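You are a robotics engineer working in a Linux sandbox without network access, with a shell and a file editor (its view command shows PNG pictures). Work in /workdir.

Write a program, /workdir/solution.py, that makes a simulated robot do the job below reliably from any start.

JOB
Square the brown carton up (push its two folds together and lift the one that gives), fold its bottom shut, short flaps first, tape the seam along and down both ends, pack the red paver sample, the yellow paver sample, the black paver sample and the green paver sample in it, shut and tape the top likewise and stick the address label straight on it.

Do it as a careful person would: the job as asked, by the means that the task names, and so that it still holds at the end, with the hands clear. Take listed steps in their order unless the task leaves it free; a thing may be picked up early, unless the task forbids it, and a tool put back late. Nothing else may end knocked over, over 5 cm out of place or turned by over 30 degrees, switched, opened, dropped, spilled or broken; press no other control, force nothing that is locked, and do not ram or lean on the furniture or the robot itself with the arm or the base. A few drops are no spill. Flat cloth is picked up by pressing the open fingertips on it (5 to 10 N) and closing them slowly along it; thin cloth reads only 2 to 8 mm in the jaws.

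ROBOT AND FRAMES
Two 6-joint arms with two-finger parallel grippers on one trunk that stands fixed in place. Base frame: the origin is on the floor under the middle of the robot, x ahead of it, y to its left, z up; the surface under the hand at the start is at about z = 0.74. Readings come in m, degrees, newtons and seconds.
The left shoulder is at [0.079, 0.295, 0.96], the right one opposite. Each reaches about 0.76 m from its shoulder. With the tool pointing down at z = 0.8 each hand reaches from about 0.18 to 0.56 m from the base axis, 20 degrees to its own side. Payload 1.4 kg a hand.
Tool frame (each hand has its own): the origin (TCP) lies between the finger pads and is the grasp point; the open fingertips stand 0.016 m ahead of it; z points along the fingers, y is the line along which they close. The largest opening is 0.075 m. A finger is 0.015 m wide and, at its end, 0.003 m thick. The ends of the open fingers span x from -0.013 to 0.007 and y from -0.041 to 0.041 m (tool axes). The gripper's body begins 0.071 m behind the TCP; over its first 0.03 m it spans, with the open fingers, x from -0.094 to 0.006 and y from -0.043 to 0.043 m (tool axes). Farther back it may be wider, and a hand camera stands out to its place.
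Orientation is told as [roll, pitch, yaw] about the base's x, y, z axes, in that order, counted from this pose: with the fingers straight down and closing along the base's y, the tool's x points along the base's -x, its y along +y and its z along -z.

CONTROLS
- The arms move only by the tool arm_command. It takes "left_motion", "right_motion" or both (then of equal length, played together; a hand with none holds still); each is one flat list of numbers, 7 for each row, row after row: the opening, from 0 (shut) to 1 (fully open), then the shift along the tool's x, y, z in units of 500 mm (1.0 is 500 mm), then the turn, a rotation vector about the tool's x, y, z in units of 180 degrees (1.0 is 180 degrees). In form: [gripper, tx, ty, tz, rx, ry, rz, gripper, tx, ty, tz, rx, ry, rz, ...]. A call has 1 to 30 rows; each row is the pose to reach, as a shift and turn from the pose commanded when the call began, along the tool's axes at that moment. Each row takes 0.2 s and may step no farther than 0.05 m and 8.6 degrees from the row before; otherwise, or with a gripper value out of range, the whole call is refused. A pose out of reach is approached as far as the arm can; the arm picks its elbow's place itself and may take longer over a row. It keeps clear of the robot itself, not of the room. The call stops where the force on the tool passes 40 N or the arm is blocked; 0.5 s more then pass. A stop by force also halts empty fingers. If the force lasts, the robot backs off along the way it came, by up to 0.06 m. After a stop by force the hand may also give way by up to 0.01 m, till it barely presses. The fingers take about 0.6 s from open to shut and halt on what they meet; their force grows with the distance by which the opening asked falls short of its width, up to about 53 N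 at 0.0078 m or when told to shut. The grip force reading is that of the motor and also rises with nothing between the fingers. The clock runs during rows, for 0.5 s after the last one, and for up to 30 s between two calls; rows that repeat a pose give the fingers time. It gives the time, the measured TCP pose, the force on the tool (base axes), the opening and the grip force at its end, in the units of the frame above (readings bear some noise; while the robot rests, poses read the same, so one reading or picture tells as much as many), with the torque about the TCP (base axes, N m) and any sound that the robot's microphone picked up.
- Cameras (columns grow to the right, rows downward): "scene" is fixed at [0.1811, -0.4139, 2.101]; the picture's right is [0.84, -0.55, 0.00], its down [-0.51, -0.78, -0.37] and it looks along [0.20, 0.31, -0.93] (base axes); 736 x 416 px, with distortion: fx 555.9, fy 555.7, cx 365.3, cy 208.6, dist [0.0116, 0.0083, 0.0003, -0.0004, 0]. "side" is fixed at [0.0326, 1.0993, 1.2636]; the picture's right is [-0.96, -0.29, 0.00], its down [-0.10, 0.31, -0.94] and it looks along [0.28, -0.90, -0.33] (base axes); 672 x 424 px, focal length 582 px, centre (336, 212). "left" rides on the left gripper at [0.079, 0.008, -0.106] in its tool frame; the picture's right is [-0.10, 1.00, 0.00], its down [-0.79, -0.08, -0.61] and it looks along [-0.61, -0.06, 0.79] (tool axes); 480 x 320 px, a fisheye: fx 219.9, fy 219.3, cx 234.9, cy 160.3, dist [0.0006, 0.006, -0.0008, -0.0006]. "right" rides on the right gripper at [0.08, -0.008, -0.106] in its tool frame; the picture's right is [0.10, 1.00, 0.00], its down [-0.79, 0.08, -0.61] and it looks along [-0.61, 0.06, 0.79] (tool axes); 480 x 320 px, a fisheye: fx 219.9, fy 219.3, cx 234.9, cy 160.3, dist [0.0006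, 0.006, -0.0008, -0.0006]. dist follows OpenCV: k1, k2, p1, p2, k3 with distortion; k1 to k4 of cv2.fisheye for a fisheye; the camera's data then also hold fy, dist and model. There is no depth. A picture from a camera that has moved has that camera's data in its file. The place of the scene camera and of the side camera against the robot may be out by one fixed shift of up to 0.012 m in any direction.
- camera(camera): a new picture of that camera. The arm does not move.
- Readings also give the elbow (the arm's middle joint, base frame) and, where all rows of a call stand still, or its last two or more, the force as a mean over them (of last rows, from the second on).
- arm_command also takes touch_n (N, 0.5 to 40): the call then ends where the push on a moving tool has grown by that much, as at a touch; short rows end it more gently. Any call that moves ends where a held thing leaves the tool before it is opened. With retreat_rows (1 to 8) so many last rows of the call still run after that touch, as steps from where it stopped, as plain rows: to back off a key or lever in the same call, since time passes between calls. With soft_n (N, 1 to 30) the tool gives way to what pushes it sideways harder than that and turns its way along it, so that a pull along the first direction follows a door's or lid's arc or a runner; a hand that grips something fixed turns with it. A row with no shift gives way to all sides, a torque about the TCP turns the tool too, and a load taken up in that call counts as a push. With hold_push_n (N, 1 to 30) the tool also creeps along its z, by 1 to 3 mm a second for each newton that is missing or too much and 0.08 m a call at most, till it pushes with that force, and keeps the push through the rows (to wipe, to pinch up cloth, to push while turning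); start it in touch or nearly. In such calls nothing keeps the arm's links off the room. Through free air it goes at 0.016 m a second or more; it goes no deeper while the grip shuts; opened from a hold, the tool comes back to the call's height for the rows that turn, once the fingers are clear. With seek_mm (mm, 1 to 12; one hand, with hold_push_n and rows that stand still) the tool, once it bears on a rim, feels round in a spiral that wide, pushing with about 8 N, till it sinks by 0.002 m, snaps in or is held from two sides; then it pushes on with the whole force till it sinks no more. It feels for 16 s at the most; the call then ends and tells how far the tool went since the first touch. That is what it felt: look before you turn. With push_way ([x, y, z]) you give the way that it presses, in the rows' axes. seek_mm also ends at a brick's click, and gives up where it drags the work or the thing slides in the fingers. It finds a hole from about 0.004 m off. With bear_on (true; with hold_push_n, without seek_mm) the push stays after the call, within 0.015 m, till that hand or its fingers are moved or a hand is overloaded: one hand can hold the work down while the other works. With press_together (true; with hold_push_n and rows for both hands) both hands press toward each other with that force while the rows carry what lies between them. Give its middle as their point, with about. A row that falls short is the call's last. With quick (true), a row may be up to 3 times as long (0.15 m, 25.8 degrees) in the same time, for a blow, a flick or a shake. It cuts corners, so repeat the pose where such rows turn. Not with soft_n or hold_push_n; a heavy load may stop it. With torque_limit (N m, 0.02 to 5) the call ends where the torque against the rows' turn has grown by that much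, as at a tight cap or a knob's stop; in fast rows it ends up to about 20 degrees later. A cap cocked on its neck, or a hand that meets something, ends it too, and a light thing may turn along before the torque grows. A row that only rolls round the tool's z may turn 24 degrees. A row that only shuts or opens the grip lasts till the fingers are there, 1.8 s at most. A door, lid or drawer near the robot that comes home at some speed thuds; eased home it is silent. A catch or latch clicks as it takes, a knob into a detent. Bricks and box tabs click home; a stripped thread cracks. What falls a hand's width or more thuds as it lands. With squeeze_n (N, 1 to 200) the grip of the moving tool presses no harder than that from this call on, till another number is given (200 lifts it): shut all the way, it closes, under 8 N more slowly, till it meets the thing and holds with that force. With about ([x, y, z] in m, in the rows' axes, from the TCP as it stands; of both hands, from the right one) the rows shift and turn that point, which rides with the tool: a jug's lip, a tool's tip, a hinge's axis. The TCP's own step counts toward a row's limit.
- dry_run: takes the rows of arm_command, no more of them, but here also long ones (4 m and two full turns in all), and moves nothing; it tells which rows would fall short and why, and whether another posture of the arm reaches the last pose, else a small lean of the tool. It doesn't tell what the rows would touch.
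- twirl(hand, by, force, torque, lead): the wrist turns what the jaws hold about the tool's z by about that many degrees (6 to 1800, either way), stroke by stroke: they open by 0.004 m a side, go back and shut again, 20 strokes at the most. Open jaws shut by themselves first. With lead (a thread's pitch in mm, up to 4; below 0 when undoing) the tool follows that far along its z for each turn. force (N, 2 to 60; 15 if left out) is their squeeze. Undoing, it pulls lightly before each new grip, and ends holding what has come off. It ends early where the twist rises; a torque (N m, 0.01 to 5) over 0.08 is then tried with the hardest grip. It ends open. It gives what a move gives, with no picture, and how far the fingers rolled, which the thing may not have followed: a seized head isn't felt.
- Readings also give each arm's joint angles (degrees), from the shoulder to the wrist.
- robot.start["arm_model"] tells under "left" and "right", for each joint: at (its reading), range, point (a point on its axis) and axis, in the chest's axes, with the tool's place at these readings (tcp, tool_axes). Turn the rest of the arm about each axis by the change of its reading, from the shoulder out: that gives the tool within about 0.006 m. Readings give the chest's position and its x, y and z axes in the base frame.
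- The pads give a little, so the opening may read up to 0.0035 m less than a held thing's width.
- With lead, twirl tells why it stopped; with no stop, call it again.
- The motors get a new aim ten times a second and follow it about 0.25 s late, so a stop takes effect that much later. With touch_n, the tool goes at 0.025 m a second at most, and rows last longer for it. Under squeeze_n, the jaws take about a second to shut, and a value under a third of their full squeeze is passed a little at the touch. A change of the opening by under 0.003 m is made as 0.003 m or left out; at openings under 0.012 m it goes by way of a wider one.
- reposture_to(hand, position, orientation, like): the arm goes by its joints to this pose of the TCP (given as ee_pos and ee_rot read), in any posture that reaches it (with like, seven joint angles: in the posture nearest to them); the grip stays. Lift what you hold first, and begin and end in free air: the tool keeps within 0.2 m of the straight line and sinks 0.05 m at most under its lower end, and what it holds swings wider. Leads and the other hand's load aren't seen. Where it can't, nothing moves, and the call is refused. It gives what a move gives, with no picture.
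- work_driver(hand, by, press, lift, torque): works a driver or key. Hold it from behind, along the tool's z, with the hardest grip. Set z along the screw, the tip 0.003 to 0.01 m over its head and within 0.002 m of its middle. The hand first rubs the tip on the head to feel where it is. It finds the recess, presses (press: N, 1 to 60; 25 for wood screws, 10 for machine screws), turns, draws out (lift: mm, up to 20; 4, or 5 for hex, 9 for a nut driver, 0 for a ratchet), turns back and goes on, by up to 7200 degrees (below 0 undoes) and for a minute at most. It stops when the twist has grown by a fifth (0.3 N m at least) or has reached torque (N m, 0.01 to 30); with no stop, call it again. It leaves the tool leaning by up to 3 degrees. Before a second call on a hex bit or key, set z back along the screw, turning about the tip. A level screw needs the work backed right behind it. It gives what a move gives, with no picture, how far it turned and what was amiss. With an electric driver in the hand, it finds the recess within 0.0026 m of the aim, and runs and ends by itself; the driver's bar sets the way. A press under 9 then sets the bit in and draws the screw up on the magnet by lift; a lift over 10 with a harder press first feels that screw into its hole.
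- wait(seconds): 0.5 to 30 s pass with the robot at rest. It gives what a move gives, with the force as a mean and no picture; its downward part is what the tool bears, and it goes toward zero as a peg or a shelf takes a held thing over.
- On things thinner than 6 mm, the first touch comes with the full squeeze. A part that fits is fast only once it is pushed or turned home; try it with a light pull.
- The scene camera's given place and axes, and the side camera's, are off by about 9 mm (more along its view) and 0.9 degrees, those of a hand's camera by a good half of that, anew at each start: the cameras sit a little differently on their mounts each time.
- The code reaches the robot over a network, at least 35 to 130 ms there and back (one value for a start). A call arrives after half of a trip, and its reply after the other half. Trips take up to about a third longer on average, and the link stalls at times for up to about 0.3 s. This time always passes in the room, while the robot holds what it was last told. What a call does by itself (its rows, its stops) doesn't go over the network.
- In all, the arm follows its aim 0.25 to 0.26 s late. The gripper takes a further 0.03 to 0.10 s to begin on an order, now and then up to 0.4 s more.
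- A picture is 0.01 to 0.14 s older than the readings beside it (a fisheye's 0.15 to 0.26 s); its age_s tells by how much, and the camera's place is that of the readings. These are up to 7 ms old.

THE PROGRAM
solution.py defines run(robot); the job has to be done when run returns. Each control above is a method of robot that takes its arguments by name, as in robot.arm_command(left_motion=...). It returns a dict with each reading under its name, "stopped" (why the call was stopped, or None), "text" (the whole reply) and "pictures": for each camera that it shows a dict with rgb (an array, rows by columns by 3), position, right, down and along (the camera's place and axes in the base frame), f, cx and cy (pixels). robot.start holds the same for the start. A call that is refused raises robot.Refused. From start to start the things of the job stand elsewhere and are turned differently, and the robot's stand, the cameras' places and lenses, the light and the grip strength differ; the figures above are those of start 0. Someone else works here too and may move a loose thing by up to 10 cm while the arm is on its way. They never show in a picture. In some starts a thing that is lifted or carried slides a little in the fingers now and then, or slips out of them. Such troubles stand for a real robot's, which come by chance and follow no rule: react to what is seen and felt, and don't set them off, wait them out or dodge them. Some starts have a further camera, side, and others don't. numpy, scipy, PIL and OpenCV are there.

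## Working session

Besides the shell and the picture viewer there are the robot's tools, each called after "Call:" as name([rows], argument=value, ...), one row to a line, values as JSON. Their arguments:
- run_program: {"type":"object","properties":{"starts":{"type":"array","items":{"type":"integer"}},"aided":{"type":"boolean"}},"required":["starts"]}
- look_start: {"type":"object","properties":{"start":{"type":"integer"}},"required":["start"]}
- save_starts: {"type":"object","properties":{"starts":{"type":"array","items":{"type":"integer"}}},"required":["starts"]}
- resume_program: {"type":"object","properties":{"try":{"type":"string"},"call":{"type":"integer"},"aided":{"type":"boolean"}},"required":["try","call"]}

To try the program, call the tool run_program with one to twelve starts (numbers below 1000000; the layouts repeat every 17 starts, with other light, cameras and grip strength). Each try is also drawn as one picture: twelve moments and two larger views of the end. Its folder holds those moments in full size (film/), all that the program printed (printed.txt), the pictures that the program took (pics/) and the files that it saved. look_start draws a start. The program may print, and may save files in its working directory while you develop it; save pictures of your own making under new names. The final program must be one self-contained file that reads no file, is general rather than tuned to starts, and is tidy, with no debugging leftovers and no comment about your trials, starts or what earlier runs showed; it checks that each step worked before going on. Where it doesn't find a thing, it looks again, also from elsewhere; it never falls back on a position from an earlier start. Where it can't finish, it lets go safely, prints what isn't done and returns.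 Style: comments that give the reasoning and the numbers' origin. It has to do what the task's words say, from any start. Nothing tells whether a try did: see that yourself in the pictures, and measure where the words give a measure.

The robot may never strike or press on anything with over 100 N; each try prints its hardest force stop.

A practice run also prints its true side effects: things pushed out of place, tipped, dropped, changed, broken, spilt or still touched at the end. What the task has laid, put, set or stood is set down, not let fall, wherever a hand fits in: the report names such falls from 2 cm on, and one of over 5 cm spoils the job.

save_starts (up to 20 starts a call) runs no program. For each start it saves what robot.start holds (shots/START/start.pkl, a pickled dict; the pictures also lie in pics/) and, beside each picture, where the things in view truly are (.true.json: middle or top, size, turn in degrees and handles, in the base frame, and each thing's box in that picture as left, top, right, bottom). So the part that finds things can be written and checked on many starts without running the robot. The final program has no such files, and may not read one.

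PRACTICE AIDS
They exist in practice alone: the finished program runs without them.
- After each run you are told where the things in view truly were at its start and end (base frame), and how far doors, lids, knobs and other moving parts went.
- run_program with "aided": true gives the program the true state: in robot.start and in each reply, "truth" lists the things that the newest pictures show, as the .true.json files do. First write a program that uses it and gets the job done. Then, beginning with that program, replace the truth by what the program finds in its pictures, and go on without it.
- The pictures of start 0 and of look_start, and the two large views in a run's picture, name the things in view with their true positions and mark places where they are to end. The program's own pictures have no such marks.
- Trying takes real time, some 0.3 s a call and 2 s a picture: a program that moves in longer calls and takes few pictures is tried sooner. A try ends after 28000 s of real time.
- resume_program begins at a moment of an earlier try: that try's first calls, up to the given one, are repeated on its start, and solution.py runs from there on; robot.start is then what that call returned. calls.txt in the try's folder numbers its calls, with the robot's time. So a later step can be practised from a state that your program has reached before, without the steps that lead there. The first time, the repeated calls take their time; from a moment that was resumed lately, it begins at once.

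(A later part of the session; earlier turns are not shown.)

```bash
cd /workdir/dev; sed -n 400,720p job.py
```

```text
            reach = min(ease(arm, [P @ grip, above(P @ grip, 1.1)], others, 12, 0.008), max(ease(L, [P @ Pose(grip.p, aim(azimuth, 55))], others, 12, 0.008) for azimuth in (0, 180)))
            return min(room, bare, reach) + 0.5 * aside - np.linalg.norm(P.p[:2] - (0.4, 0.25))
        carried, opening, arm.carried, arm.opening = arm.carried, arm.opening, np.zeros((0, 4)), 0.85
        heading = yaw_of(Pose(R=grip.R @ DOWN))
        place = best([on_table(x, y, yaw - heading) for x in np.arange(0.24, 0.61, 0.02) for y in np.arange(0.0, 0.39, 0.02) for yaw in (-35, 0, 35)], fits)[0]
        arm.carried, arm.opening = carried, opening
        self.put(arm, place)
        if arm is R:
            self.park(R)

    def make_room(self):
        """Clear the pavers off the carton's way, and lay the gun aside, turned as the grip for taping needs it."""
        L, R = self.rig.arms
        self.choose_places()
        way = self.carton_ways()[0]
        # The sheet itself, the left hand's place at the fold, and the box with its drift.
        keep_out = np.concatenate([placed(F, np.r_[outline((-0.11, 0.26), (-0.124, 0.124)) + (0, 0, 0, 0.012), [(-0.15, 0, 0, 0.04)]]) for F in way]
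                                  + [placed(self.flat_spot, np.array([(-0.17, y, 0, 0.04) for y in (-0.07, 0, 0.07)])), *(placed(B, outline((-LONG, LONG), (-WIDE, WIDE)) + (0, 0, 0, 0.04)) for B in (self.spot, self.upright_spot))])
        for _ in range(7):
            behind = [n for n in PAVERS if self.at[n].p[1] < 0.06]      # there the box would bar the left hand's way
            name, depth = best(PAVERS, lambda n: -gap_to(keep_out, self.blocks_of(n)) + 0.3 * (n in behind))
            if depth < 0:
                break
            self.carrying(self.move_paver, name, keep_out)
        self.park(L)
        # The right hand works at the right fold and beside the box.
        keep_out = np.concatenate([keep_out, placed(self.flat_spot, np.array([(0.3, 0, 0, 0.04)]))] + [placed(F, np.array([(0.27, 0, 0, 0.03)])) for F in way])
        wall, gun = self.blocks(*self.at), placed(ROLLER, GUN_BALLS)

        def handy(G):
            balls = placed(G, gun)
            room = min(between(balls, keep_out) / 0.03, gap_to(balls, wall) / 0.03, (balls[:, 0].min() - self.edge + 0.05) / 0.03, (balls[:, 1].min() + 0.74) / 0.03, 1)
            return room - 9 if room < 0 else min(room, ease(R, [G @ GRIP_B, above(G @ GRIP_B, 1.1)], wall, 12), self.gun_grip(G)[1]) - abs(G.p[1] + 0.45) / 10
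        self.gun_spot = best([on_table(x, y, yaw) @ Pose((0.178, -0.033, 0)) for x in np.arange(0.26, 0.48, 0.03) for y in np.arange(-0.68, -0.5, 0.025) for yaw in (25, 40, 55)], handy)[0]
        self.carrying(self.move_gun, self.gun_spot)

    def gun_grip(self, *places):
        """The steepest grip from behind that the right hand manages at all these places of the gun, and how easy it is."""
        return best(GRIPS_A, lambda g: ease(self.rig.right, [T for G in places for T in (G @ g, above(G @ g, 1.1))], [], 12) - g.R[2, 2] / 10)

    def move_gun(self, place):
        self.take(self.rig.right, 'gun', lambda: (self.gun_grip(self.at['gun'], place)[0], 0.7, 1))
        self.gun_home = self.gun_home or self.came_from
        self.put(self.rig.right, place)

    # ---- Squaring ----

    def edge_grips(self, way, need):
        """For each hand a spot on the flat carton's edge and a style of the hand; and how many poses of the way they can follow."""
        arms, blocks = self.rig.arms, self.blocks('carton')
        pairs = ([((vec(-0.11, y, 0), X), (vec(0.26, y, 0), -X)) for y in (0, -0.07, 0.07)]
                 + [((vec(x, s * 0.124, 0), -s * Y), (vec(x, -s * 0.124, 0), s * Y)) for x in (0.075, 0.0, 0.15) for s in (1, -1)])
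        styles = [(a, d, r) for d in (36, 43, 50, 60) for a in (0, -20, 20, -40, 40, -60, 60) for r in (-90, 90, -45, 45)]

        def stride(arm, spot, style):
            """How many poses of the way the hand can follow, plus how easily."""
            worst = 1
            for i, F in enumerate(way):
                T, inward = on_edge(arm, F, spot, style), F.R @ spot[1]
                now = min(worst, 1 + 4 * T.R[:, 0] @ inward, (T.p[0] - self.edge) / 0.02)      # the tip's back corner is too slick to hold
                body = placed(T, hand_balls(0))
                now = min(now, ((body[:, 2] - body[:, 3])[body[:, 3] >= 0.01].min() - TABLE - 0.008) / 0.012)
                if now > need:
                    now = min(now, ease(arm, [T, T.shifted(-0.018 * inward), T.shifted(0.055 * Z - 0.018 * inward)], blocks, 14, 0.012))
                if now > need:       # a finger that is stiff against the table digs in when it leads, and rides up when it trails
                    climb = arm.give(T)[2]
                    now = min(now, 1.3 - max(abs(climb @ inward), climb @ course(way, i, spot[0])) / climb[2], climb[2] / 0.004)
                if now <= need:
                    return i + 0.9 * worst * (i > 0)
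                worst = now
            return len(way) + 0.9 * worst

        def joint_stride(spots, two):
            Q = [np.array([a.joints_for(on_edge(a, F, spot, style)) for F in way[:int(min(o[0] for o in two))]]).reshape(-1, 6) for a, spot, (_, style) in zip(arms, spots, two)]
            close = np.nonzero(apart(arms[0], Q[0], arms[1], Q[1]) < 0.06 * need)[0]
            return close[0] if len(close) else min(o[0] for o in two)
        reach = -1
        for spots in pairs:
            options = [sorted(((stride(a, spot, s), s) for s in styles), reverse=True)[:10] for a, spot in zip(arms, spots)]
            two, score = best(list(product(*options)), lambda two: joint_stride(spots, two))
            if score > reach + 0.1:
                plan, reach = [(spot, o[1]) for spot, o in zip(spots, two)], score
            if reach > len(way) + 0.7:
                break
        return plan, int(reach)

    def slide_carton(self):
        """Carry the flat carton to its spot between two fingertips, at the folds or, where those are out of reach, at the flaps' edges."""
        rig, arms = self.rig, self.rig.arms
        for a in arms:
            a.opening = 0
        down = 2.0
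        for attempt in range(10):
            self.find('carton')
            room = self.opening_room(self.at['carton'], self.blocks('carton'))
            d, turn = self.at['carton'].gap(self.flat_spot)
            if d < 0.012 and turn < 4 or d < 0.06 and turn < 15 and room > 0.7 - 0.07 * attempt:
                return
            for need, way in product((0.5, 0.25), self.carton_ways()):
                plan, reach = self.edge_grips(way, need)
                if reach >= min(3, len(way)):
                    break
            else:
                if room > 0.2:
                    return
                raise Failed('the hands cannot reach two edges of the flat carton')
            way = way[:reach]

            def hands(i, out=0.0, up=0.0, squeeze=0.0, down=0.0, drag=0.0):
                return [pushing(on_edge(a, way[i], spot, style, out).shifted(0, 0, up), squeeze * way[i].R @ spot[1] - down * Z + drag * course(way, i, spot[0]), TIP)
                        for a, (spot, style) in zip(arms, plan)]
            self.place_hands(*hands(0, 0.018, 0.05))
            if not self.find('carton', *arms) or self.at['carton'].gap(way[0])[0] > 0.008:
                continue
            carry = [hands(i, squeeze=4, down=down, drag=2) for i in range(reach)]
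            # Pressed on the table too hard, a fingertip digs in; too lightly, it rides over the carton's edge.
            if rig.both(hands(0, 0.018, 0.006), hands(0, 0.016, 0, 1, down), hands(0, squeeze=4, down=down), *carry, v=0.06, w=15):
                down -= 0.8
            else:
                down += 0.6 * (max(a.at.p[2] - a.goal.p[2] for a in arms) > 0.009)
                rig.both(hands(reach - 1, down=2), hands(reach - 1, 0.014, 0.004), v=0.06)
            rig.both([a.goal.shifted(0, 0, 0.05) for a in arms], v=0.1)
            self.at['carton'] = way[-1]
        raise Failed('cannot slide the flat carton into reach')

    def see_tube(self, F, corner, *arms):
        """Pose and corner angle of the carton that lies on its front wall, whether it is open as thought or has fallen flat."""
        pictures = self.look(*arms)
        flat = search(pictures, 'card', FLAT, yaw_of(F) + np.arange(-25, 26, 5), lambda xy: np.linalg.norm(xy - F.p[:2], axis=-1) < 0.2)
        fits = [fit(pictures, 'card', lying, T, [(angle, 15)]) for T, angle in ((F, corner), (F, 32), (flat, 2))]
        found = max(fits, key=lambda f: f.area)
        if found.share < 0.8:
            raise Failed('the carton is not lying where it should')
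        return found.pose, found.values[0]

    def pop(self, force):
        """Push the flat carton's folds together and lift the right one."""
        rig, (L, R) = self.rig, self.rig.arms
        for _ in range(4):
            self.slide_carton()
            left, right = fold_poses(self.at['carton'])
            self.place_hands(left(0.02, 0.06), right(0.02, 0.06))
            if self.find('carton', L, R):
                break
        F = self.at['carton']
        left, right = fold_poses(F)

        def arc(corner, f=0):
            a = np.radians(corner)
            return right(-0.15 * (1 - np.cos(a)), 0.15 * np.sin(a) - 0.002, f)
        # The robot calls an arm blocked that is 0.145 m behind its command, which limits what the soft right arm can push.
        force = min(force, 0.15 / np.linalg.norm(R.give(right(0)) @ F.R[:, 0]))
        # The left tip has to meet the lower layer, so it is pressed on the table, and it pushes less than the right one, lest it ride up.
        rig.both((left(0.02, 0.004), right(0.02, 0.006)), (left(0.012, down=4), right(0.012, down=2)), (left(0, f=2, down=6), right(0, down=2)),
                 (left(0, f=3, down=10), right(0, f=4, down=2)), v=0.05)
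        if not rig.both((left(0, f=6, down=11), right(0, 0.018, 8)), *[(left(0, f=0.85 * force, down=13), right(0, up, force)) for up in (0.018, 0.034)], v=0.04):
            rig.both(*[(left(0, f=0.8 * f, down=4 + 0.4 * f), arc(a, f)) for a, f in ((15, 15), (20, 9), (30, 5), (50, 3), (70, 2), (90, 2))], v=0.05)
            rig.go(R, arc(70), arc(50), arc(35), v=0.1)
        rig.go(R, R.goal.shifted(F.R @ vec(0.03, 0, 0.03)), R.goal.shifted(F.R @ vec(0.03, 0, 0.08)), v=0.1)
        return self.see_tube(F, 32, R)

    def bend_over(self, F, corner):
        """Bend the tube well past square: a crease keeps about half of its deepest bend."""
        rig, (L, R) = self.rig, self.rig.arms
        left = fold_poses(F)[0]
        self.box, self.bulk = F, ((-0.115, 0.115 + 0.15 * np.cos(np.radians(corner))), (-0.124, 0.124), (0, 0.005 + 0.15 * np.sin(np.radians(corner))))
        self.at.pop('carton', None)
        L.opening, R.opening = 0, 0.8
        if L.goal.gap(left(0))[0] > 0.02:
            self.travel(L, left(0.035, 0.03), left(0.015, 0.004), left(0, f=2, down=4))
        self.travel(R, vee(F, corner, 0, 0.02, 0.05))
        # Past square, the right hand's weight holds the tube on the table, and the left hand has to make way.
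        rig.go(R, vee(F, corner, 0, 0.02, 0.004), *[vee(F, a, up=0.002) for a in np.linspace(corner, 88, 6)], vee(F, 93, 6), vee(F, 99, 10), v=0.08)
        rig.go(L, left(0.004, 0.003), left(0.04, 0.006), left(0.156, 0.17))
        rig.go(R, vee(F, 104, 7), *[vee(F, a, 3) for a in np.linspace(110, 148, 5)], v=0.07)
        rig.go(R, *[vee(F, a, 1) for a in (135, 120, 105)], vee(F, 92, up=0.003), vee(F, 88, 0, 0.02, 0.05), v=0.08)
        self.bulk = ((-0.115, 0.17), (-0.124, 0.124), (0, 0.155))
        self.park(R)
        return self.see_tube(F, 80, L)

    def square_up(self):
        F, corner = self.at['carton'], 0
        for attempt in range(7):
            if corner < 15:
                self.box, self.at['carton'] = None, F
                F, corner = self.pop(min(24 + 2 * attempt, 30))
            if corner < 15:
                self.rig.go(self.rig.left, self.rig.left.goal.along(0, 0, -0.025), self.rig.left.goal.along(0, 0, -0.025).shifted(0, 0, 0.04), v=0.1)
                continue
            F, corner = self.bend_over(F, corner)
            if corner > 62:
                self.box, self.corner = F, corner
                return
        raise Failed('the carton does not stay open')

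    def stand_up(self):
        """Take the upper bottom flap and tip the tube over onto its top flaps, so that the bottom is up."""
        rig, L = self.rig, self.rig.left
        for _ in range(3):
            corner = self.corner
            start = self.box.along(0.075 * np.cos(np.radians(corner)), 0, 0)
            # The near wall stays put when the short flap squares the tube, so that is what goes to the spot.
            end = self.spot.along(0.045 - WIDE * np.cos(np.radians(corner)), -0.008, 0)
            T = tipping(start, end, 0, 30, 0, 0.008)
            L.opening = 0.8
            self.travel(L, T.along(0, 0, -0.06), T)
            L.opening = 0.3
            rig.go(L, tipping(start, end, 0, 30, 18), v=0.05)
            L.opening = 0
            rig.go(L, tipping(start, end, 0, 30), v=0.03)
            if L.width > 0.0015:
                break
            rig.grip(L, 0.8)
            rig.go(L, T.along(0, 0, -0.08))
            self.box, self.corner = self.see_tube(self.box, corner, L)
        else:
            raise Failed('cannot get hold of the bottom flap')
        rig.go(L, *[tipping(start, end, tilt, pitch, lift=lift) for tilt, pitch, lift in TIPPING], v=0.1)
        rig.grip(L, 0.4)
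        rig.go(L, L.goal.along(0, 0, -0.03).shifted(0, 0, 0.05))
        self.box, self.corner = end.along(WIDE * (np.cos(np.radians(corner)) - 0.3), 0, 0), 72
        self.box_size(BOTTOM + FLAP)

    # ---- Shutting ----

    def on_box(self, T, force=0 * Z, point=TIP):
        return pushing(self.box @ T, self.box.R @ np.asarray(force, float), point)

    def at_flap(self, side, angle, radius, across, R, f=0, off=0.004, brace=0 * Z):
        T, inward = on_flap(side, angle, self.H, radius, across, R, off)
        return self.on_box(T, f * inward + brace)

    def over_right_wall(self, angle=103, radius=0.042, f=6, off=0.004):
        """One finger of the right hand on the right flap, the other outside the wall, where it can brace the light box."""
        T, inward = on_flap('right', angle, self.H, radius, 0.033, aim(120, 56, 22), off)
        return self.on_box(T.along(0, -0.0375 * self.rig.right.opening, 0), f * inward)

    def pinch_flap(self, side, look):
        """The left hand takes a standing long flap near its left end; look() brings the box's pose up to date."""
        rig, L = self.rig, self.rig.left
        for _ in range(3):
            look()
            L.opening = 0.7
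            self.travel(L, self.on_box(pinch(side, 0, self.H, 0.11)), self.on_box(pinch(side, 0, self.H)), skip=('box',))
            rig.grip(L, 0)
            if L.width > 0.0015:
                return
            rig.grip(L, 0.7)
            rig.go(L, self.on_box(pinch(side, 0, self.H, 0.12)))
        raise Failed('the left hand misses the %s flap' % side)

    def fold_right_flap(self):
        """The left hand holds the near flap. The right flap, going in between the long ones, squares the tube."""
        rig, (L, R), H, F, hold = self.rig, self.rig.arms, self.H, self.at_flap, self.over_right_wall

        def look():
            corner = np.radians(self.see_box({**ALL_UP, 'far': -5 * (H == BOTTOM)}, L, corner=self.corner if H == BOTTOM else 88))
            self.box = self.box.along(-WIDE * np.cos(corner), WIDE * (1 - np.sin(corner)), 0)
        L.opening = 0.7
        self.travel(L, self.on_box(pinch('near', 0, H, 0.12)))
        self.pinch_flap('near', look)
        # Pushed close to the near wall, the flap bends before the tube shears too far.
        push, R.opening = aim(120, 60, 25), 0
        for more in (0, 1, 2):
            y = -0.05 + 0.009 * more      # the skewed flap shoves the tip toward the near flap's edge, where it may catch
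            self.travel(R, F('right', 0, 0.058, y, push, off=0.04), F('right', 0, 0.058, y, push, off=0.022), v=0.06)
            rig.trim(R)
            rig.go(R, *[F('right', a, 0.057, y, push, f) for a, f in ((0, 0), (10, 2.5), (20, 5 + more), (35, 4.5 + more))], v=0.04)
            if R.miss < 0.02:
                rig.go(R, F('right', 55, 0.052, -0.04, push, 3.5 + more), F('right', 72, 0.052, -0.036, push, 3.5 + more), v=0.05)
            bent = R.miss < 0.02
            rig.go(R, F('right', 45, 0.055, -0.04, push), F('right', 20 * bent, 0.06, -0.04, push, off=0.018), v=0.1)
            if bent:
                break
        else:
            raise Failed('the right short flap does not bend')
        R.opening = 0.95
        rig.go(R, hold(20, 0.06, 0, 0.02), hold(30, 0.054, 0, 0.012), v=0.1)
        self.press_right_flap(40)
        rig.grip(L, 0.3)
        rig.go(L, self.on_box(pinch('near', 0, H, 0.11)), v=0.12)

    def press_right_flap(self, start):
        rig, R, hold = self.rig, self.rig.right, self.over_right_wall
        for more in (0, 1, 2):
            rig.go(R, hold(start, 0.05, 1), hold(60, 0.048, 3 + more), hold(80, 0.045, 4 + more), hold(), v=0.06)
            if R.at.p[2] - R.goal.p[2] < 0.008:
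                break
            rig.go(R, hold(60, 0.05, 0), v=0.06)
        else:
            raise Failed('the right short flap jams')
        R.opening = 0.62
        rig.go(R, hold(f=5.5))

    def fold_left_flap(self):
        """Crease the left flap against the right hand's brace, in line with it lest the box turn; it springs half way back."""
        rig, (L, R), F = self.rig, self.rig.arms, self.at_flap
        push, held, L.opening = aim(-14, 54, 80), R.goal, 0
        rig.go(L, F('left', 0, 0.11, 0.02, push, off=0.035), v=0.12)
        for more in (0, 1, 2):
            self.see_box({**ALL_UP, 'right': 105})
            rig.go(L, F('left', 0, 0.057, 0.03, push, off=0.03), F('left', 0, 0.057, 0.03, push, off=0.018), v=0.1)
            rig.trim(L)
            for a, r, f in ((10, 0.057, 2.5), (22, 0.057, 5), (36, 0.056, 5), (55, 0.052, 4), (80, 0.046, 4.5), (107, 0.042, 6)):
                brace = (f + more) * max(np.cos(np.radians(a)), 0) * self.box.R[:, 0]
                rig.both((F('left', a, r, 0.03, push, f + more), pushing(held, -held.bears[0] - brace, TIP)), v=0.04)
                if L.miss > 0.02:
                    break
            else:
                rig.go(L, *[F('left', a, 0.045, 0.03, push) for a in (80, 55)], F('left', 50, 0.045, 0.03, push).shifted(0, 0, 0.07), v=0.1)
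                return
            rig.both((F('left', 0, 0.06, 0.03, push, off=0.035), held), v=0.08)
        raise Failed('the left short flap does not bend')

    def fold_short_flaps(self):
        self.fold_right_flap()
        self.fold_left_flap()

    def off_by(self, arm, T):
        """How far the hand stands from the pose T on the box, in the box's axes."""
        return self.box.inv() @ arm.at.p - T.p
```

```bash
cd /workdir/dev; sed -n 720,1031p job.py
```

```text
        return self.box.inv() @ arm.at.p - T.p

    def bend_near_flap(self):
        """The left hand bends the near flap half way, while its inner finger holds the left short flap down. True if it has not slipped."""
        rig, L, H, P = self.rig, self.rig.left, self.H, self.on_box
        L.opening = 0.8
        rig.go(L, P(fork(H, 0, 0.11)), v=0.12)
        self.see_box({**ALL_UP, 'near': 8, 'right': 105, 'left': 65}, L)
        rig.go(L, P(fork(H, 0, 0.10)), P(fork(H, 0, 0.045)), v=0.08)
        L.opening = 0.54
        rig.go(L, P(fork(H, 0, 0.035)), P(fork(H, 0, 0.012), -2 * Z), P(fork(H, 0), -9 * Z), v=0.05)
        rig.go(L, P(fork(H, 25), -10 * Z), P(fork(H, 55), -10 * Z), w=15)
        back = [P(fork(H, 20), -5 * Z), P(fork(H, 15, 0.012)), P(fork(H, 15, 0.11, 0.005))]
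        self.see_box({**ALL_UP, 'near': 42, 'right': 105, 'left': 90})
        if np.linalg.norm(self.off_by(L, fork(H, 55))) < 0.016:
            return True
        rig.go(L, *back, v=0.08, w=25)
        return False

    def take_over_near_flap(self):
        """The right hand leaves the right short flap, now caught, and presses the near flap down; true if it is down."""
        rig, (L, R), H, P, hold = self.rig, self.rig.arms, self.H, self.on_box, self.over_right_wall

        def near(angle, f=0, off=0.004):
            """A flat hand meets the flap with the tip's rough corner. A push flatter than 0.3 : 1 would shove the box, a steeper one slip."""
            return P(on_flap('near', angle, H, 0.054, 0.045, aim(115, 33), off)[0], (0, min(0.15 + (90 - angle) / 110, 0.3) * f, -f))
        R.opening = 0.85
        rig.go(R, hold(85, 0.045, 0), hold(85, 0.045, 0).shifted(0, 0, 0.03), P(tip_at((0.085, 0.02, H + 0.1), aim(115, 42, 6))), v=0.12)
        L.opening, R.opening = 0.24, 0
        rig.both((P(fork(H, 60), -10 * Z), near(45).shifted(0, 0, 0.06)), (P(fork(H, 66, 0, -0.002), -10 * Z), near(52, off=0.025)), v=0.12, w=15)
        rig.trim(R)
        rig.both(*[(P(fork(H, 66, 0, out), -f * Z), T) for out, f, T in ((-0.002, 10, near(57)), (-0.002, 6, near(61, 5)), (0, 2, near(63, 8)))], v=0.04)
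        # The least rub would drag the box, so the jaws open and rise clear of both flaps before they leave.
        L.opening, free = 0.4, fork(H, 64, 0.004, 0.009)
        rig.both((P(free), near(63, 8.5)), v=0.02)
        rig.both((P(free.along(0, 0, -0.05)), near(66, 9)), (P(fork(H, 45, 0.03, 0.01).along(0, 0, -0.07)), near(68, 9)), v=0.1)
        if R.miss < 0.018:
            rig.go(R, near(80, 10), near(92, 13), v=0.04)
        return R.miss < 0.018

    def fold_near_flap(self):
        rig, (L, R), hold = self.rig, self.rig.arms, self.over_right_wall
        for _ in range(5):
            if self.bend_near_flap():
                if self.take_over_near_flap():
                    return
            elif not self.astray():
                continue
            # Left alone, the near flap rests at about 24 degrees and keeps the short flaps caught.
            caught = {**ALL_UP, 'near': 24, 'right': 82, 'left': 82}
            R.opening = 0.95 * (R.opening > 0)
            rig.go(R, Pose(R.goal.p, R.goal.R), R.goal.along(0, 0, -0.03).shifted(0, 0, 0.06), v=0.1)
            self.see_box(caught, L, R)
            if self.astray():
                self.set_straight(caught)
            R.opening = 0.95
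            self.travel(R, hold(40, 0.06, 0).shifted(0, 0, 0.06), hold(40, 0.055, 0, 0.012))
            self.press_right_flap(70)
            L.opening = 0.8
            self.travel(L, self.on_box(fork(self.H, 0, 0.12)))
        raise Failed('the near flap does not go down')

    def fold_far_flap(self):
        """The left hand creases the far flap, and then holds both long flaps down with a finger on each."""
        rig, (L, R), H, P = self.rig, self.rig.arms, self.H, self.on_box

        def far(angle, radius=0.05, f=0):
            return P(pinch('far', angle, H, radius), -f * Z, 0 * Z)

        def astride(y, rise, sideways=0, f=0):
            return P(straddle(H, y, rise), vec(0, -sideways, -f))
        L.opening = 0.7
        rig.go(L, L.goal.shifted(0, 0, 0.04), far(0, 0.12), v=0.12)
        self.pinch_flap('far', lambda: self.see_box({'far': -3}, L))
        rig.go(L, *[far(a, f=3) for a in (10, 30, 50, 70)], w=18)
        rig.go(L, far(50), far(37))
        rig.grip(L, 0.3)
        rig.go(L, far(37, 0.11))
        L.opening = 0.66
        for _ in range(4):
            rig.go(L, astride(0.02, 0.085), astride(0.02, 0.055), v=0.1)
            rig.go(L, astride(0.016, 0.042, 1.5, 2), astride(0.004, 0.025, 2.5, 6), astride(0, 0.01, 1, 9), astride(0, 0, 0, 12), v=0.04)
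            self.see_box({})
            if (np.abs(self.off_by(L, straddle(H))) < (0.02, 0.012, 0.012)).all():
                break
            rig.go(L, astride(0.005, 0.015, 0, 3), astride(0.02, 0.055), v=0.08)
        else:
            raise Failed('the long flaps do not lie flat')
        rig.move({R: R.line(R.goal.along(0, 0, -0.08), v=0.1), L: L.line(pushing(L.goal, -18 * Z, TIP))})
        self.box_size(H + 0.006)
        self.holding_down = L

    def fold_long_flaps(self):
        self.fold_near_flap()
        self.fold_far_flap()

    def shut(self):
        self.fold_short_flaps()
        self.fold_long_flaps()

    # ---- Taping ----

    def lay_strip(self):
        """Roll one strip up the right wall, along the seam and down the left wall. The roller lays tape only where it
        presses with 4 N or more, and the tape is heard to rip off the roll; self.laid collects the parts that have been heard."""
        rig, (L, R), H = self.rig, self.rig.arms, self.H
        if ease(R, [self.at['gun'] @ GRIP_B], self.blocks('gun'), 12) < 0.2:
            self.move_gun(self.gun_spot)
        grip = ROLLER.inv() @ self.take(R, 'gun', lambda: (GRIP_B, 0.7, 1))

        def gun(x, z, lean, fx=0.0, fz=0.0):
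            return self.on_box(Pose((x, 0, H + z), rot(Y, -lean) @ GUN_UP) @ grip, (fx, 0, fz), grip.inv().p)

        def lay(part, *poses):
            rig.heard = ''
            if not rig.go(R, *poses, v=0.04) and R.miss < 0.02 and 'rip' in rig.heard:
                self.laid.add(part)

        def steady(azimuth):
            return tip_at((-0.09, 0.063, H + 0.005), aim(azimuth, 20, -85))

        def room(azimuth):
            T = self.box @ steady(azimuth)
            reach = ease(L, [T, T.shifted(0, 0, 0.03)], [], 12)
            return reach if reach < 0.3 else min(reach, 1 + apart(L, L.joints_for(T), R, R.joints_for(gun(-0.135, -0.04, 46)))[0] / 0.03)
        if self.holding_down:
            self.travel(R, gun(0.165, -0.034, 3))
            self.see_box({}, R)
            rig.go(R, gun(0.145, -0.034, 3), v=0.05)
            rig.trim(R)
            lay('right wall', gun(0.127, -0.034, 3), gun(0.124, -0.034, 3, -5.5), gun(0.124, -0.006, 3, -5.5, 1))
            rig.go(R, gun(0.127, 0.002, 4, -1, 1), gun(0.128, 0.028, 8), v=0.05)      # well clear of the rim, at which the roller could jam
            rig.trim(R, tol=0.005)
            lay('right half', gun(0.102, 0.026, 15), gun(0.102, 0.013, 15), gun(0.102, 0.013, 15, 0, -7), gun(0.02, 0.013, 15, -0.5, -7))
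            if len(self.laid) < 2:
                rig.go(R, Pose(R.goal.p, R.goal.R), gun(0.12, 0.08, 10), v=0.1)
                return self.put(R, self.gun_spot)
            rig.go(L, Pose(L.goal.p, L.goal.R), L.goal.along(0, 0, -0.05), v=0.08)
            self.holding_down = None
        else:
            self.travel(R, gun(0.02, 0.06, 15))
            self.see_box({}, R)
            rig.go(R, gun(0.02, 0.013, 15), gun(0.02, 0.013, 15, -0.5, -7), v=0.05)
        # The empty box would slide from the roller at the left wall, so the left hand presses on it, if it has room beside the right one.
        azimuth, easy = best((-55, -45, -35), room)
        steadied, L.opening = H == BOTTOM and easy > 0.3, 0
        if steadied:
            self.travel(L, self.on_box(steady(azimuth).shifted(0, 0, 0.03)), self.on_box(steady(azimuth)), self.on_box(steady(azimuth), -12 * Z), v=0.05)
        else:
            self.park(L)
        lay('left half', gun(0, 0.013, 20, -0.5, -6.5), gun(-0.1, 0.013, 36, -0.5, -6.5))
        if not rig.go(R, gun(-0.106, 0.016, 37, 0, -1), gun(-0.134, 0.016, 40), v=0.04) and (steadied or H == TOP):
            lay('left wall', gun(-0.134, -0.016, 45), gun(-0.124, -0.016, 45, 2), gun(-0.122, -0.016, 45, 6), gun(-0.122, -0.04, 46, 6, -0.3))
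            rig.go(R, R.goal.shifted(-0.013 * self.box.R[:, 0]), v=0.05)
        if steadied:
            rig.go(L, self.on_box(steady(azimuth)), self.on_box(steady(azimuth).along(0, 0, -0.015).shifted(0, 0, 0.035)), v=0.1)
            self.park(L)
        # Drawn 0.085 m away from where it last stuck, the tape snaps on the blade.
        rig.go(R, R.goal.shifted(-0.085 * self.box.R[:, 0] + 0.01 * Z), gun(-0.22, 0.05, 36), v=0.07)
        self.put(R, self.gun_spot)

    def tape(self):
        self.laid = set()
        for _ in range(3):
            self.carrying(self.lay_strip)
            if len(self.laid) == 4:
                return
            if self.H == BOTTOM and not self.holding_down:
                self.see_box({})
                self.set_straight({})
        raise Failed('the tape does not stick all along')

    # ---- Moving the empty box ----

    def clasp(self, y, force):
        """A fingertip on each end wall."""
        self.rig.left.opening = self.rig.right.opening = 0
        self.place_hands(*end_tips(self.box, y, 0.087, 0.03))
        self.rig.both(end_tips(self.box, y, 0.087, 0.015))
        self.rig.trim(*self.rig.arms)
        self.rig.both(end_tips(self.box, y, 0.087, 0.002), end_tips(self.box, y, 0.087, 0, force), v=0.04)

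    def astray(self):
        d, turn = self.box.gap(self.spot)
        return self.H == BOTTOM and (d > 0.035 or turn > 8)

    def set_straight(self, flaps):
        self.clasp(0, 5)
        self.rig.both(end_tips(self.spot, 0, 0.087, 0, 5), end_tips(self.spot, 0, 0.087), end_tips(self.spot, 0, 0.087, 0.03), v=0.04, w=12)
        self.box = self.spot
        self.see_box(flaps, *self.rig.arms)

    def swing_over(self):
        """Between two fingertips below and beside its centre of mass (0.11 m up), the box swings over by its own weight."""
        rig, end = self.rig, self.upright_spot
        self.clasp(-0.017, 8)
        rig.both(end_tips(self.box, -0.017, 0.158, 0, 8), v=0.04)
        rig.call('wait', seconds=1.5)
        # It hangs some 35 degrees short of upright, so it is rolled flat over the edge that lands first.
        rig.both(end_tips(end, -0.06, 0.155, 0, 8), v=0.06, w=15)
        rig.both(*[end_tips(end, y, z, 0, 8) for y, z in ((-0.06, 0.116), (-0.03, 0.112), (0, 0.096), (0.017, 0.078))], v=0.04)
        rig.both(end_tips(end, 0.017, 0.08), end_tips(end, 0.017, 0.082, 0.03), v=0.05)
        self.box = end
        self.box_size(TOP + FLAP)
        self.park(rig.right)

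    def turn_over(self):
        rig, L = self.rig, self.rig.left
        self.see_box({}, L)
        for _ in range(3):
            self.swing_over()
            self.travel(L, in_box(self.box, 1, 0, 0.225, 0, 46))
            self.see_box({}, L)
            # Either way up the box has the same outline, so a fingertip feels whether it is open.
            rig.go(L, in_box(self.box, 1, 0, 0.155, 0, 50), v=0.08)
            upright = L.miss < 0.012
            rig.go(L, in_box(self.box, 1, 0, 0.225, 0, 46))
            if upright:
                self.H = TOP
                return
        raise Failed('the carton does not turn over')

    # ---- Packing ----

    def pack(self, name):
        rig, L = self.rig, self.rig.left
        layer, side = divmod(PAVERS.index(name), 2)
        side, dips = 1 - 2 * side, (52, 60, 68)
        self.find(name)
        for _ in range(3):
            if self.paver_grip(L, name, dips)[2] < 0.15:
                self.move_paver(name, placed(self.box, outline((-LONG, LONG), (-WIDE, WIDE)) + (0, 0, 0, 0.04)))
        grip = self.take(L, name, lambda: self.paver_grip(L, name, dips))
        held_dip = np.degrees(np.arcsin(-grip.R[2, 2]))
        dip = min(held_dip, 56)
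        low = 0.036 + 0.035 * layer + 0.035 * np.sin(np.radians(held_dip - dip))

        def at(y, z, tilt=0, dip=dip):
            return in_box(self.box, side, y, z, tilt, dip)
        self.travel(L, at(0, 0.225, 0, 46))
        self.see_box(ALL_UP)
        rig.go(L, at(0, 0.215, 0, 46), v=0.08)
        rig.trim(L)
        rig.go(L, at(0, 0.17, 0, 50), at(0.005, 0.135, 3, 52), at(0.036, low + 0.04, 16), v=0.08)
        rig.trim(L)
        rig.go(L, at(0.036, low, 16), v=0.05)
        self.release(L, 0.7)
        del self.at[name]
        rig.go(L, at(0.03, low + 0.04, 16), at(0.005, 0.135, 3, 52), at(0, 0.17, 0, 50), at(0, 0.225, 0, 46), v=0.1)

    # ---- The label ----

    def label(self):
        rig, (L, R), P = self.rig, self.rig.arms, self.on_box
        H = TOP + 0.002
        self.park(R)
        self.see_box({})
        L.opening = 0.4
        self.find('label')
        for _ in range(4):
            def at(x, up=0.0):
                return self.at['label'] @ tip_at((x, 0, 0.075 + up), aim(0, dip, roll))

            def easy(style):
                poses = [self.at['label'] @ tip_at((x, 0, z), aim(0, *style)) for x, z in ((-0.075, 0.085), (-0.038, 0.075))]
                return ease(L, poses, self.blocks('label'), 12, 0.012) - style[0] / 100 + style[1] / 1000
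            dip, roll = best([(d, r) for d in (28, 36, 44, 52) for r in (90, -90)], easy)[0]
            self.travel(L, at(-0.08, 0.015))
            if self.find('label', L):
                break
        rig.go(L, at(-0.07, 0.003), v=0.05)
        rig.trim(L)
        rig.go(L, at(-0.038), v=0.05)
        rig.trim(L)
        rig.grip(L, 0, rows=5)
        rig.go(L, at(-0.038, 0.015), at(-0.05, 0.04), v=0.03)
        rig.go(L, at(-0.10, 0.10), v=0.06)
        L.carried = np.array([(0, 0, z, 0.04) for z in (0.04, 0.08)])

        def hanging(h):
            """The hand h over the top, so placed that the label's free end stays on its mark."""
            return P(tip_at((0.058 - np.sqrt(0.097 ** 2 - min(h, 0.064) ** 2), 0.032, H + h), aim(0, 28, roll)))

        def dab(x, up=0.0, f=0.0):
            return P(tip_at((x, 0.028, H + 0.002 + up), aim(130, 55, 15)), -f * Z)
        self.travel(L, hanging(0.11))
        R.opening = 0
        self.travel(R, dab(0.11, 0.08))
        rig.go(L, hanging(0.075), v=0.06)
        rig.trim(L)
        rig.go(L, *[hanging(h) for h in (0.064, 0.055, 0.045, 0.03, 0.018, 0.006)], v=0.03)
        L.carried = np.zeros((0, 4))
        for x in (0.045, 0.015, -0.015, -0.045):
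            rig.go(R, dab(x, 0.02), dab(x), dab(x, f=7), v=0.06)
            if x == 0.015:
                rig.grip(L, 0.12)
                rig.go(L, hanging(0.009).shifted(self.box.R @ vec(-0.035, 0, 0)), v=0.02)
                rig.go(L, L.goal.along(0, 0, -0.07).shifted(0, 0, 0.03))
            rig.go(R, dab(x), dab(x, 0.02), v=0.06)
        rig.go(R, dab(0.0, 0.08))

    def tidy(self):
        L, R = self.rig.arms
        self.park(L)
        self.carrying(self.move_gun, self.gun_home)
        self.park(R)

    def steps(self):
        return [('look the table over', self.survey), ('make room', self.make_room), ('square the carton up', self.square_up),
                ('stand it bottom up', self.stand_up), ('fold the bottom shut', self.shut), ('tape the bottom', self.tape),
                ('turn the carton upright', self.turn_over), *[('pack the %s paver' % name, lambda name=name: self.carrying(self.pack, name)) for name in PAVERS],
                ('fold the top shut', self.shut), ('tape the top', self.tape), ('stick the label on', self.label), ('put the tape gun back', self.tidy)]
```

```bash
cd /workdir/dev; cat shape.py plan.py flaps.py; cat harness.py
```

```text
from core import *


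def hand_balls(width):
    """The hand as balls (x, y, z, radius) in its tool frame."""
    h = width / 2
    finger = [(-0.003, 0.002, 0.012, 0.004), (-0.004, 0.003, -0.005, 0.006), (-0.002, 0.007, -0.03, 0.007), (-0.025, 0.007, -0.03, 0.007),
              (-0.004, 0.013, -0.06, 0.011), (-0.04, 0.012, -0.055, 0.011), (-0.08, 0.013, -0.07, 0.011)]
    balls = [(x, s * (h + y), z, r) for x, y, z, r in finger for s in (-1, 1)]
    balls += [(x, y, -0.086, 0.015) for x in (-0.009, -0.044, -0.079) for y in (-0.03, 0, 0.03)]
    balls += [(-0.044, 0, -0.125, 0.033), (-0.044, 0, -0.166, 0.042), (0.083, 0, -0.112, 0.02), (0.05, 0, -0.115, 0.01), (0.02, 0, -0.115, 0.012)]
    return np.array(balls)


def placed(T, balls):
    return np.c_[T @ balls[:, :3], balls[:, 3]]


def arm_balls(kin, T, width):
    q = kin.inverse(T)
    if q is None:
        return placed(T, hand_balls(width))
    P = kin.frames(q)[1]
    links = [(*(a + t * (b - a)), 0.042) for a, b in ((P[1], P[2]), (P[2], P[3])) for t in np.linspace(0.15, 1, 6)]
    return np.r_[placed(T, hand_balls(width)), links]


GUN_BALLS = np.array([(0, 0, z, 0.013) for z in (-0.014, 0.014)] + [(-0.105 + 0.03 * np.cos(a), 0.06 + 0.03 * np.sin(a), 0, 0.03) for a in np.arange(8) * np.pi / 4]
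                     + [(x, 0.033, 0, 0.018) for x in np.linspace(-0.28, -0.17, 5)] + [(-0.04, 0.018, z, 0.018) for z in (-0.012, 0.012)])


def between(a, b):
    return (np.linalg.norm(a[:, None, :3] - b[:, :3], axis=-1) - a[:, None, 3] - b[:, 3]).min()


def from_block(balls, T, half):
    d = np.abs(T.inv() @ balls[:, :3]) - half
    return np.linalg.norm(np.maximum(d, 0), axis=1) + np.minimum(d.max(1), 0) - balls[:, 3]


def aim(azimuth, dip, roll=0.0):
    """Tool axes with the fingers pointing toward azimuth, dip degrees below the level; at roll 0 they close level and the camera is below."""
    return rot(Z, azimuth) @ rot(Y, dip - 90) @ DOWN @ rot(Z, roll)


def tip_at(p, R):
    return Pose(np.asarray(p) - R @ TIP, R)
from shape import *

PLATFORM = (Pose((0.02, 0, 0.70)), vec(0.15, 0.6, 0.20))


def body_balls(arm, Q):
    """Centres (postures x balls x 3) and radii of the hand, its load and the two long links."""
    p, R, P, _ = arm.kin.chain(np.atleast_2d(Q) + arm.offset)
    hand = np.r_[hand_balls(arm.opening * 0.075), arm.carried]
    t = np.linspace(0.15, 1, 6)[:, None]
    links = [P[:, [i]] + t * (P[:, [i + 1]] - P[:, [i]]) for i in (1, 2)]
    centres = np.concatenate([p[:, None] + hand[:, :3] @ R.transpose(0, 2, 1), *links], 1)
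    return arm.base @ centres, np.r_[hand[:, 3], [0.042] * 12]


def apart(arm, Q, other, P):
    """Room between the arms in postures Q and P (one, or as many), beyond what the robot's own guard insists on."""
    (C, r), (D, s) = body_balls(arm, Q), body_balls(other, P)
    r, s = (np.r_[x[:-12] + 0.01, [0.072] * 12] for x in (r, s))
    d2 = (C * C).sum(-1)[..., None] + (D * D).sum(-1)[:, None] - 2 * C @ D.transpose(0, 2, 1)
    return (np.sqrt(np.maximum(d2, 0)) - s - r[:, None]).min((1, 2))


def clearance(arm, Q, blocks, other=None, floor=True):
    C, r = body_balls(arm, Q)
    gap = C[..., 2] - TABLE + (0 if floor else 0.05 * (r < 0.01) + 0.01)
    for T, half in blocks:
        d = np.abs((C - T.p) @ T.R) - half
        gap = np.minimum(gap, np.linalg.norm(np.maximum(d, 0), axis=-1) + np.minimum(d.max(-1), 0))
    gap = (gap - r).min(-1)
    return np.minimum(gap, apart(arm, Q, other, other.q)) if other else gap


def ease(arm, poses, blocks, margin=20.0, room=0.025):
    """1 where the arm has its margin to the joint limits and room to the blocks at all poses; below 0 where it can't be there."""
    Q = [arm.kin.inverse(arm.base.inv() @ T) for T in poses]
    if any(q is None for q in Q):
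        return -9.0
    Q = np.array(Q) - arm.offset
    joints = arm.kin.room(Q).min() / margin
    return min(joints, 1.0, clearance(arm, Q, blocks + [PLATFORM], floor=False).min() / room) if joints > 0 else joints


def route(arm, T, blocks, other=None, room=0.028):
    """Joint-space corners of a way to T that keeps `room` from everything, less only near its two ends."""
    q0, q1 = arm.joints_for(arm.goal), arm.joints_for(T)
    if q1 is None:
        raise Failed('the %s hand cannot reach its place' % arm.side)
    ends = np.minimum(0.7 * clearance(arm, [q0, q1], blocks, other), clearance(arm, [q0, q1], blocks, other)) - 0.002
    reach = vec(0.4, 0.45, 0.35, 0.25, 0.2, 0.1) * np.pi / 180      # metres that a degree moves the hand
    far = lambda a, b: np.linalg.norm((a - b) * reach, axis=-1)

    def free(a, b):
        Q = np.linspace(a, b, int(far(a, b) / 0.012) + 2)
        need = np.minimum(room, np.minimum(ends[0] + 0.15 * far(Q, q0), ends[1] + 0.15 * far(Q, q1)))
        return (clearance(arm, Q, blocks, other) >= need).all()

    if free(q0, q1):
        return [q1]
    # Corners to try: the two ends lifted or drawn back, the straight way with the shoulder raised, and random postures round it.
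    backed = [arm.joints_for(E.along(0, 0, -back).shifted(0, 0, up)) for E in (arm.goal, T) for back in (0, 0.06) for up in (0.06, 0.12, 0.2)]
    backed = [q for q in backed if q is not None] + [q - lift * np.eye(6)[1] for q in np.linspace(q0, q1, 7) for lift in (10, 20, 32)]
    rng, n = np.random.default_rng(0), 900
    V = q0 + np.clip(rng.uniform(-0.3, 1.3, (n, 1)), 0, 1) * (q1 - q0) + rng.normal(0, 1, (n, 6)) * rng.choice([6, 12, 25], (n, 1))
    V = np.concatenate([np.reshape(backed, (-1, 6)), V])
    keep = (arm.kin.room(V) > 4) & (clearance(arm, V, blocks, other) > room)
    rank = (far(V, q0) + far(V, q1)) * (np.arange(len(V)) >= len(backed))
    V = V[keep][np.argsort(rank[keep])][:150]
    outs, ins = [v for v in V if free(q0, v)], [v for v in V if free(v, q1)]
    pairs = sorted(((a, b) for a in outs for b in ins), key=lambda p: far(q0, p[0]) + far(*p) + far(p[1], q1))
    for a, b in pairs[:150] + pairs[150::9]:
        if free(a, b):
            return [a, b, q1] if far(a, b) else [a, q1]
    if room > 0.012:
        return route(arm, T, blocks, other, room / 2)
    raise Failed('the %s hand finds no free way' % arm.side)


def way(rig, arm, T, blocks):
    path = []
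    for q in route(arm, T, blocks + [PLATFORM], rig.other(arm)):
        path += arm.swing(arm.pose_of(q), start=path[-1] if path else None)
    return path[:-1] + [T]


def travel(rig, arm, T, blocks, *then, v=0.1):
    path = way(rig, arm, T, blocks)
    if not arm.unsure:
        return rig.move({arm: path + through(T, then, v)})
    stop = rig.move({arm: path})
    rig.resync(arm)
    return stop or (rig.go(arm, *then, v=v) if then else None)
from plan import *

LONG, WIDE, FLAP = 0.112, 0.0766, 0.075     # half length and half width to the walls' middles; a flap's depth
SIDES = {'right': 0, 'far': 90, 'left': 180, 'near': -90}


def hinge(side, angle, H):
    """Frame on a flap's hinge, z up the flap; at angle 0 (standing) it has the box's axes."""
    turn = Pose(R=rot(Z, SIDES[side]))
    return turn @ Pose((LONG if side in ('left', 'right') else WIDE, 0, H), rot(Y, -angle)) @ turn.inv()


def on_flap(side, angle, H, radius, across, R, off=0.004):
    """Hand with its tip on the outer face of a flap, and the direction in which it pushes."""
    F, out = hinge(side, angle, H), rot(Z, SIDES[side]) @ X
    return tip_at(F @ (off * out + across * np.abs(np.cross(Z, out)) + radius * Z), R), -F.R @ out


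def pinch(side, angle, H, radius=0.05):
    return hinge(side, angle, H) @ Pose((-0.06, 0, radius), aim(0, 50))


def fork(H, tilt, rise=0.0, out=0.0):
    """Jaws, 0.04 m open, astride the near flap. They tilt about the spot where the inner fingertip holds the left short flap down:
    well away from the slit beside that flap, where it would wedge, and close to its hinge, where it bears hard enough not to slip."""
    return Pose((0, 0.036 - WIDE, H - 0.009), rot(X, -tilt)) @ tip_at((-0.086, -0.023 - out, 0.006 + rise), aim(0, 38))


def straddle(H, y=0.0, rise=0.0):
    return tip_at((-0.07, y, H + 0.008 + rise), aim(0, 45))
"""Practice harness: logs, extra pictures, checkpoints."""
import sys, glob, os
os.environ.setdefault('OMP_NUM_THREADS', '1')
sys.path.insert(0, '/workdir/dev')
import job, core, see
from job import *
from dbg import *
from xh import body
cv2.setNumThreads(1)
HELP = ('look', 'travel', 'park', 'release', 'lay', 'look', 'views', 'carrying', '<lambda>', '<listcomp>', 'place_hands')
def where():
    f = sys._getframe(1)
    while f and (not f.f_code.co_filename.endswith('job.py') or f.f_code.co_name in HELP): f = f.f_back
    return f'{f.f_code.co_name}:{f.f_lineno}' if f else '?'
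def xyz(T): return '(%.3f %.3f %.0f)' % (*T.p[:2], yaw_of(T))
def true_pose(name, near):
    T = S['truth'] or []
    key = dict(label='address label', carton='brown carton', gun='red tape gun').get(name, 'paver sample')
    c = [t for t in T if t['name'] == key]
    if not c: return None
    t = min(c, key=lambda t: np.linalg.norm(np.array(t['centre'][:2]) - near.p[:2]))
    P = on_table(*t['centre'][:2], t['yaw'] + 90 * (name not in ('gun', 'carton')))
    return (P.along(0.1415, -0.051, 0) if name == 'gun' else P), t.get('tilt'), t['centre'][2]
J = dict(snaps={}, job=None)
_move, _spot, _box, _fit = Rig.move, Job.spot_in, Job.see_box, job.fit
def move(rig, paths, *a, **kw):
    j, w = J['job'], where(); heard = len(rig.heard)
    try: stop = _move(rig, paths, *a, **kw)
    except Failed as e: say(w, 'EXC', e); raise
    B = j.box or Pose()
    txt = [f"{a.side[0]} e{(B.R.T @ (a.at.p - a.goal.p) * 1000).round().astype(int)} F{(B.R.T @ a.force).round().astype(int)} w{a.width * 1000:.1f}" for a in rig.arms if a in paths or np.abs(getattr(a.goal, 'bears', (0 * Z,))[0]).max() > 0]
    if not w.startswith('survey'): say(w, *txt, 'STOP ' + stop[:90] if stop else '', rig.heard[heard:][:60])
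    for key, cams in J['snaps'].items():
        if w.startswith(key): look(j, w.replace(':', ''), *cams)
    return stop
def look(j, tag, *cams):
    cams = [c for c in cams or ('side',) if c != 'side' or 'side' in J['cams']] or ['scene']
    snap(j.rig, tag, *cams)
    b = body()
    say('  snap', tag, b and xyz(b)[:-1] + ' z%.0f)' % (1000 * thing('brown carton left wall')['centre'][2]), angles())
def spot_in(j, pictures, name):
    ok = _spot(j, pictures, name)
    t = name in j.at and true_pose(name, j.at[name])
    say('  SEE', name, ok, name in j.at and xyz(j.at[name]), t and ('err', ((j.at[name].p - t[0].p)[:2] * 1000).round().astype(int), round(wrap(yaw_of(j.at[name]) - yaw_of(t[0]), 180)), 'tilt', t[1]), 'share %.2f' % J['share'])
    return ok
def fit_(pictures, kind, shape, guess, extra=(), **kw):
    r = _fit(pictures, kind, shape, guess, extra, **kw); J['share'] = r[2]
    if extra:
        b = body(); c = thing('brown carton')
        say('  FIT', where(), 'guess', xyz(guess), 'got', xyz(r[0]), np.round(r[1]), 'share %.2f' % r[2], 'true', b and xyz(b), c and (c['centre'], c['yaw'], c['tilt']), 'wall', wall()[0], angles())
    return r
Rig.move, Job.spot_in, job.fit = move, spot_in, fit_
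def plan_of(j):
    out = []
    for name, step in j.steps():
        out += [(name + ' short', j.fold_short_flaps), (name + ' long', j.fold_long_flaps)] if step == j.shut else [(name, step)]
    return out
def make(last=99, snaps={}, hook=None, ends=('scene', 'side')):
    @guarded
    def run(robot):
        J['snaps'], first = snaps, 0
        if robot.start.get('time_s', 0) > 0:
            key = np.r_[robot.start['time_s'], robot.start['left_ee_pos'], robot.start['right_ee_pos']]
            found = min(glob.glob('/workdir/runs/*/ck_*.key'), key=lambda f: np.abs(np.loadtxt(f) - key).max())
            run_, name = found.split('/')[-2], found.split('/')[-1][3:-4]
            j = restore(run_, name, robot); first = int(name); J['cams'] = j.cams; say('resumed', found, np.abs(np.loadtxt(found) - key).max())
        else:
            j = S['obj'] = Job(robot); j.cams = J['cams'] = list(robot.start['pictures'])
        J['job'] = j
        for a in j.rig.arms: a.unsure = getattr(a, 'unsure', False)
        for k, v in vars(Job(robot)).items(): vars(j).setdefault(k, v)
        if hook: hook(j)
        for i, (name, step) in list(enumerate(plan_of(j)))[first:last + 1]:
            say('=== STEP', i, name)
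            try: step()
            except Exception as e:
                print('FAILED', i, name, [f'{f.name}:{f.lineno}' for f in traceback.extract_tb(e.__traceback__) if f.filename.endswith('job.py')], repr(e)[:120])
                say(traceback.format_exc()[-500:]); look(j, 'fail', 'scene', 'side', 'left', 'right'); checkpoint('crash', j)
                return
            if i: look(j, 'end%02d' % i, *ends)
            r = j.rig.call('wait', seconds=0.5)
            checkpoint('%02d' % (i + 1), j); np.savetxt('ck_%02d.key' % (i + 1), np.r_[r['time_s'], r['left_ee_pos'], r['right_ee_pos']])
        print('done to', i)
    return run
```

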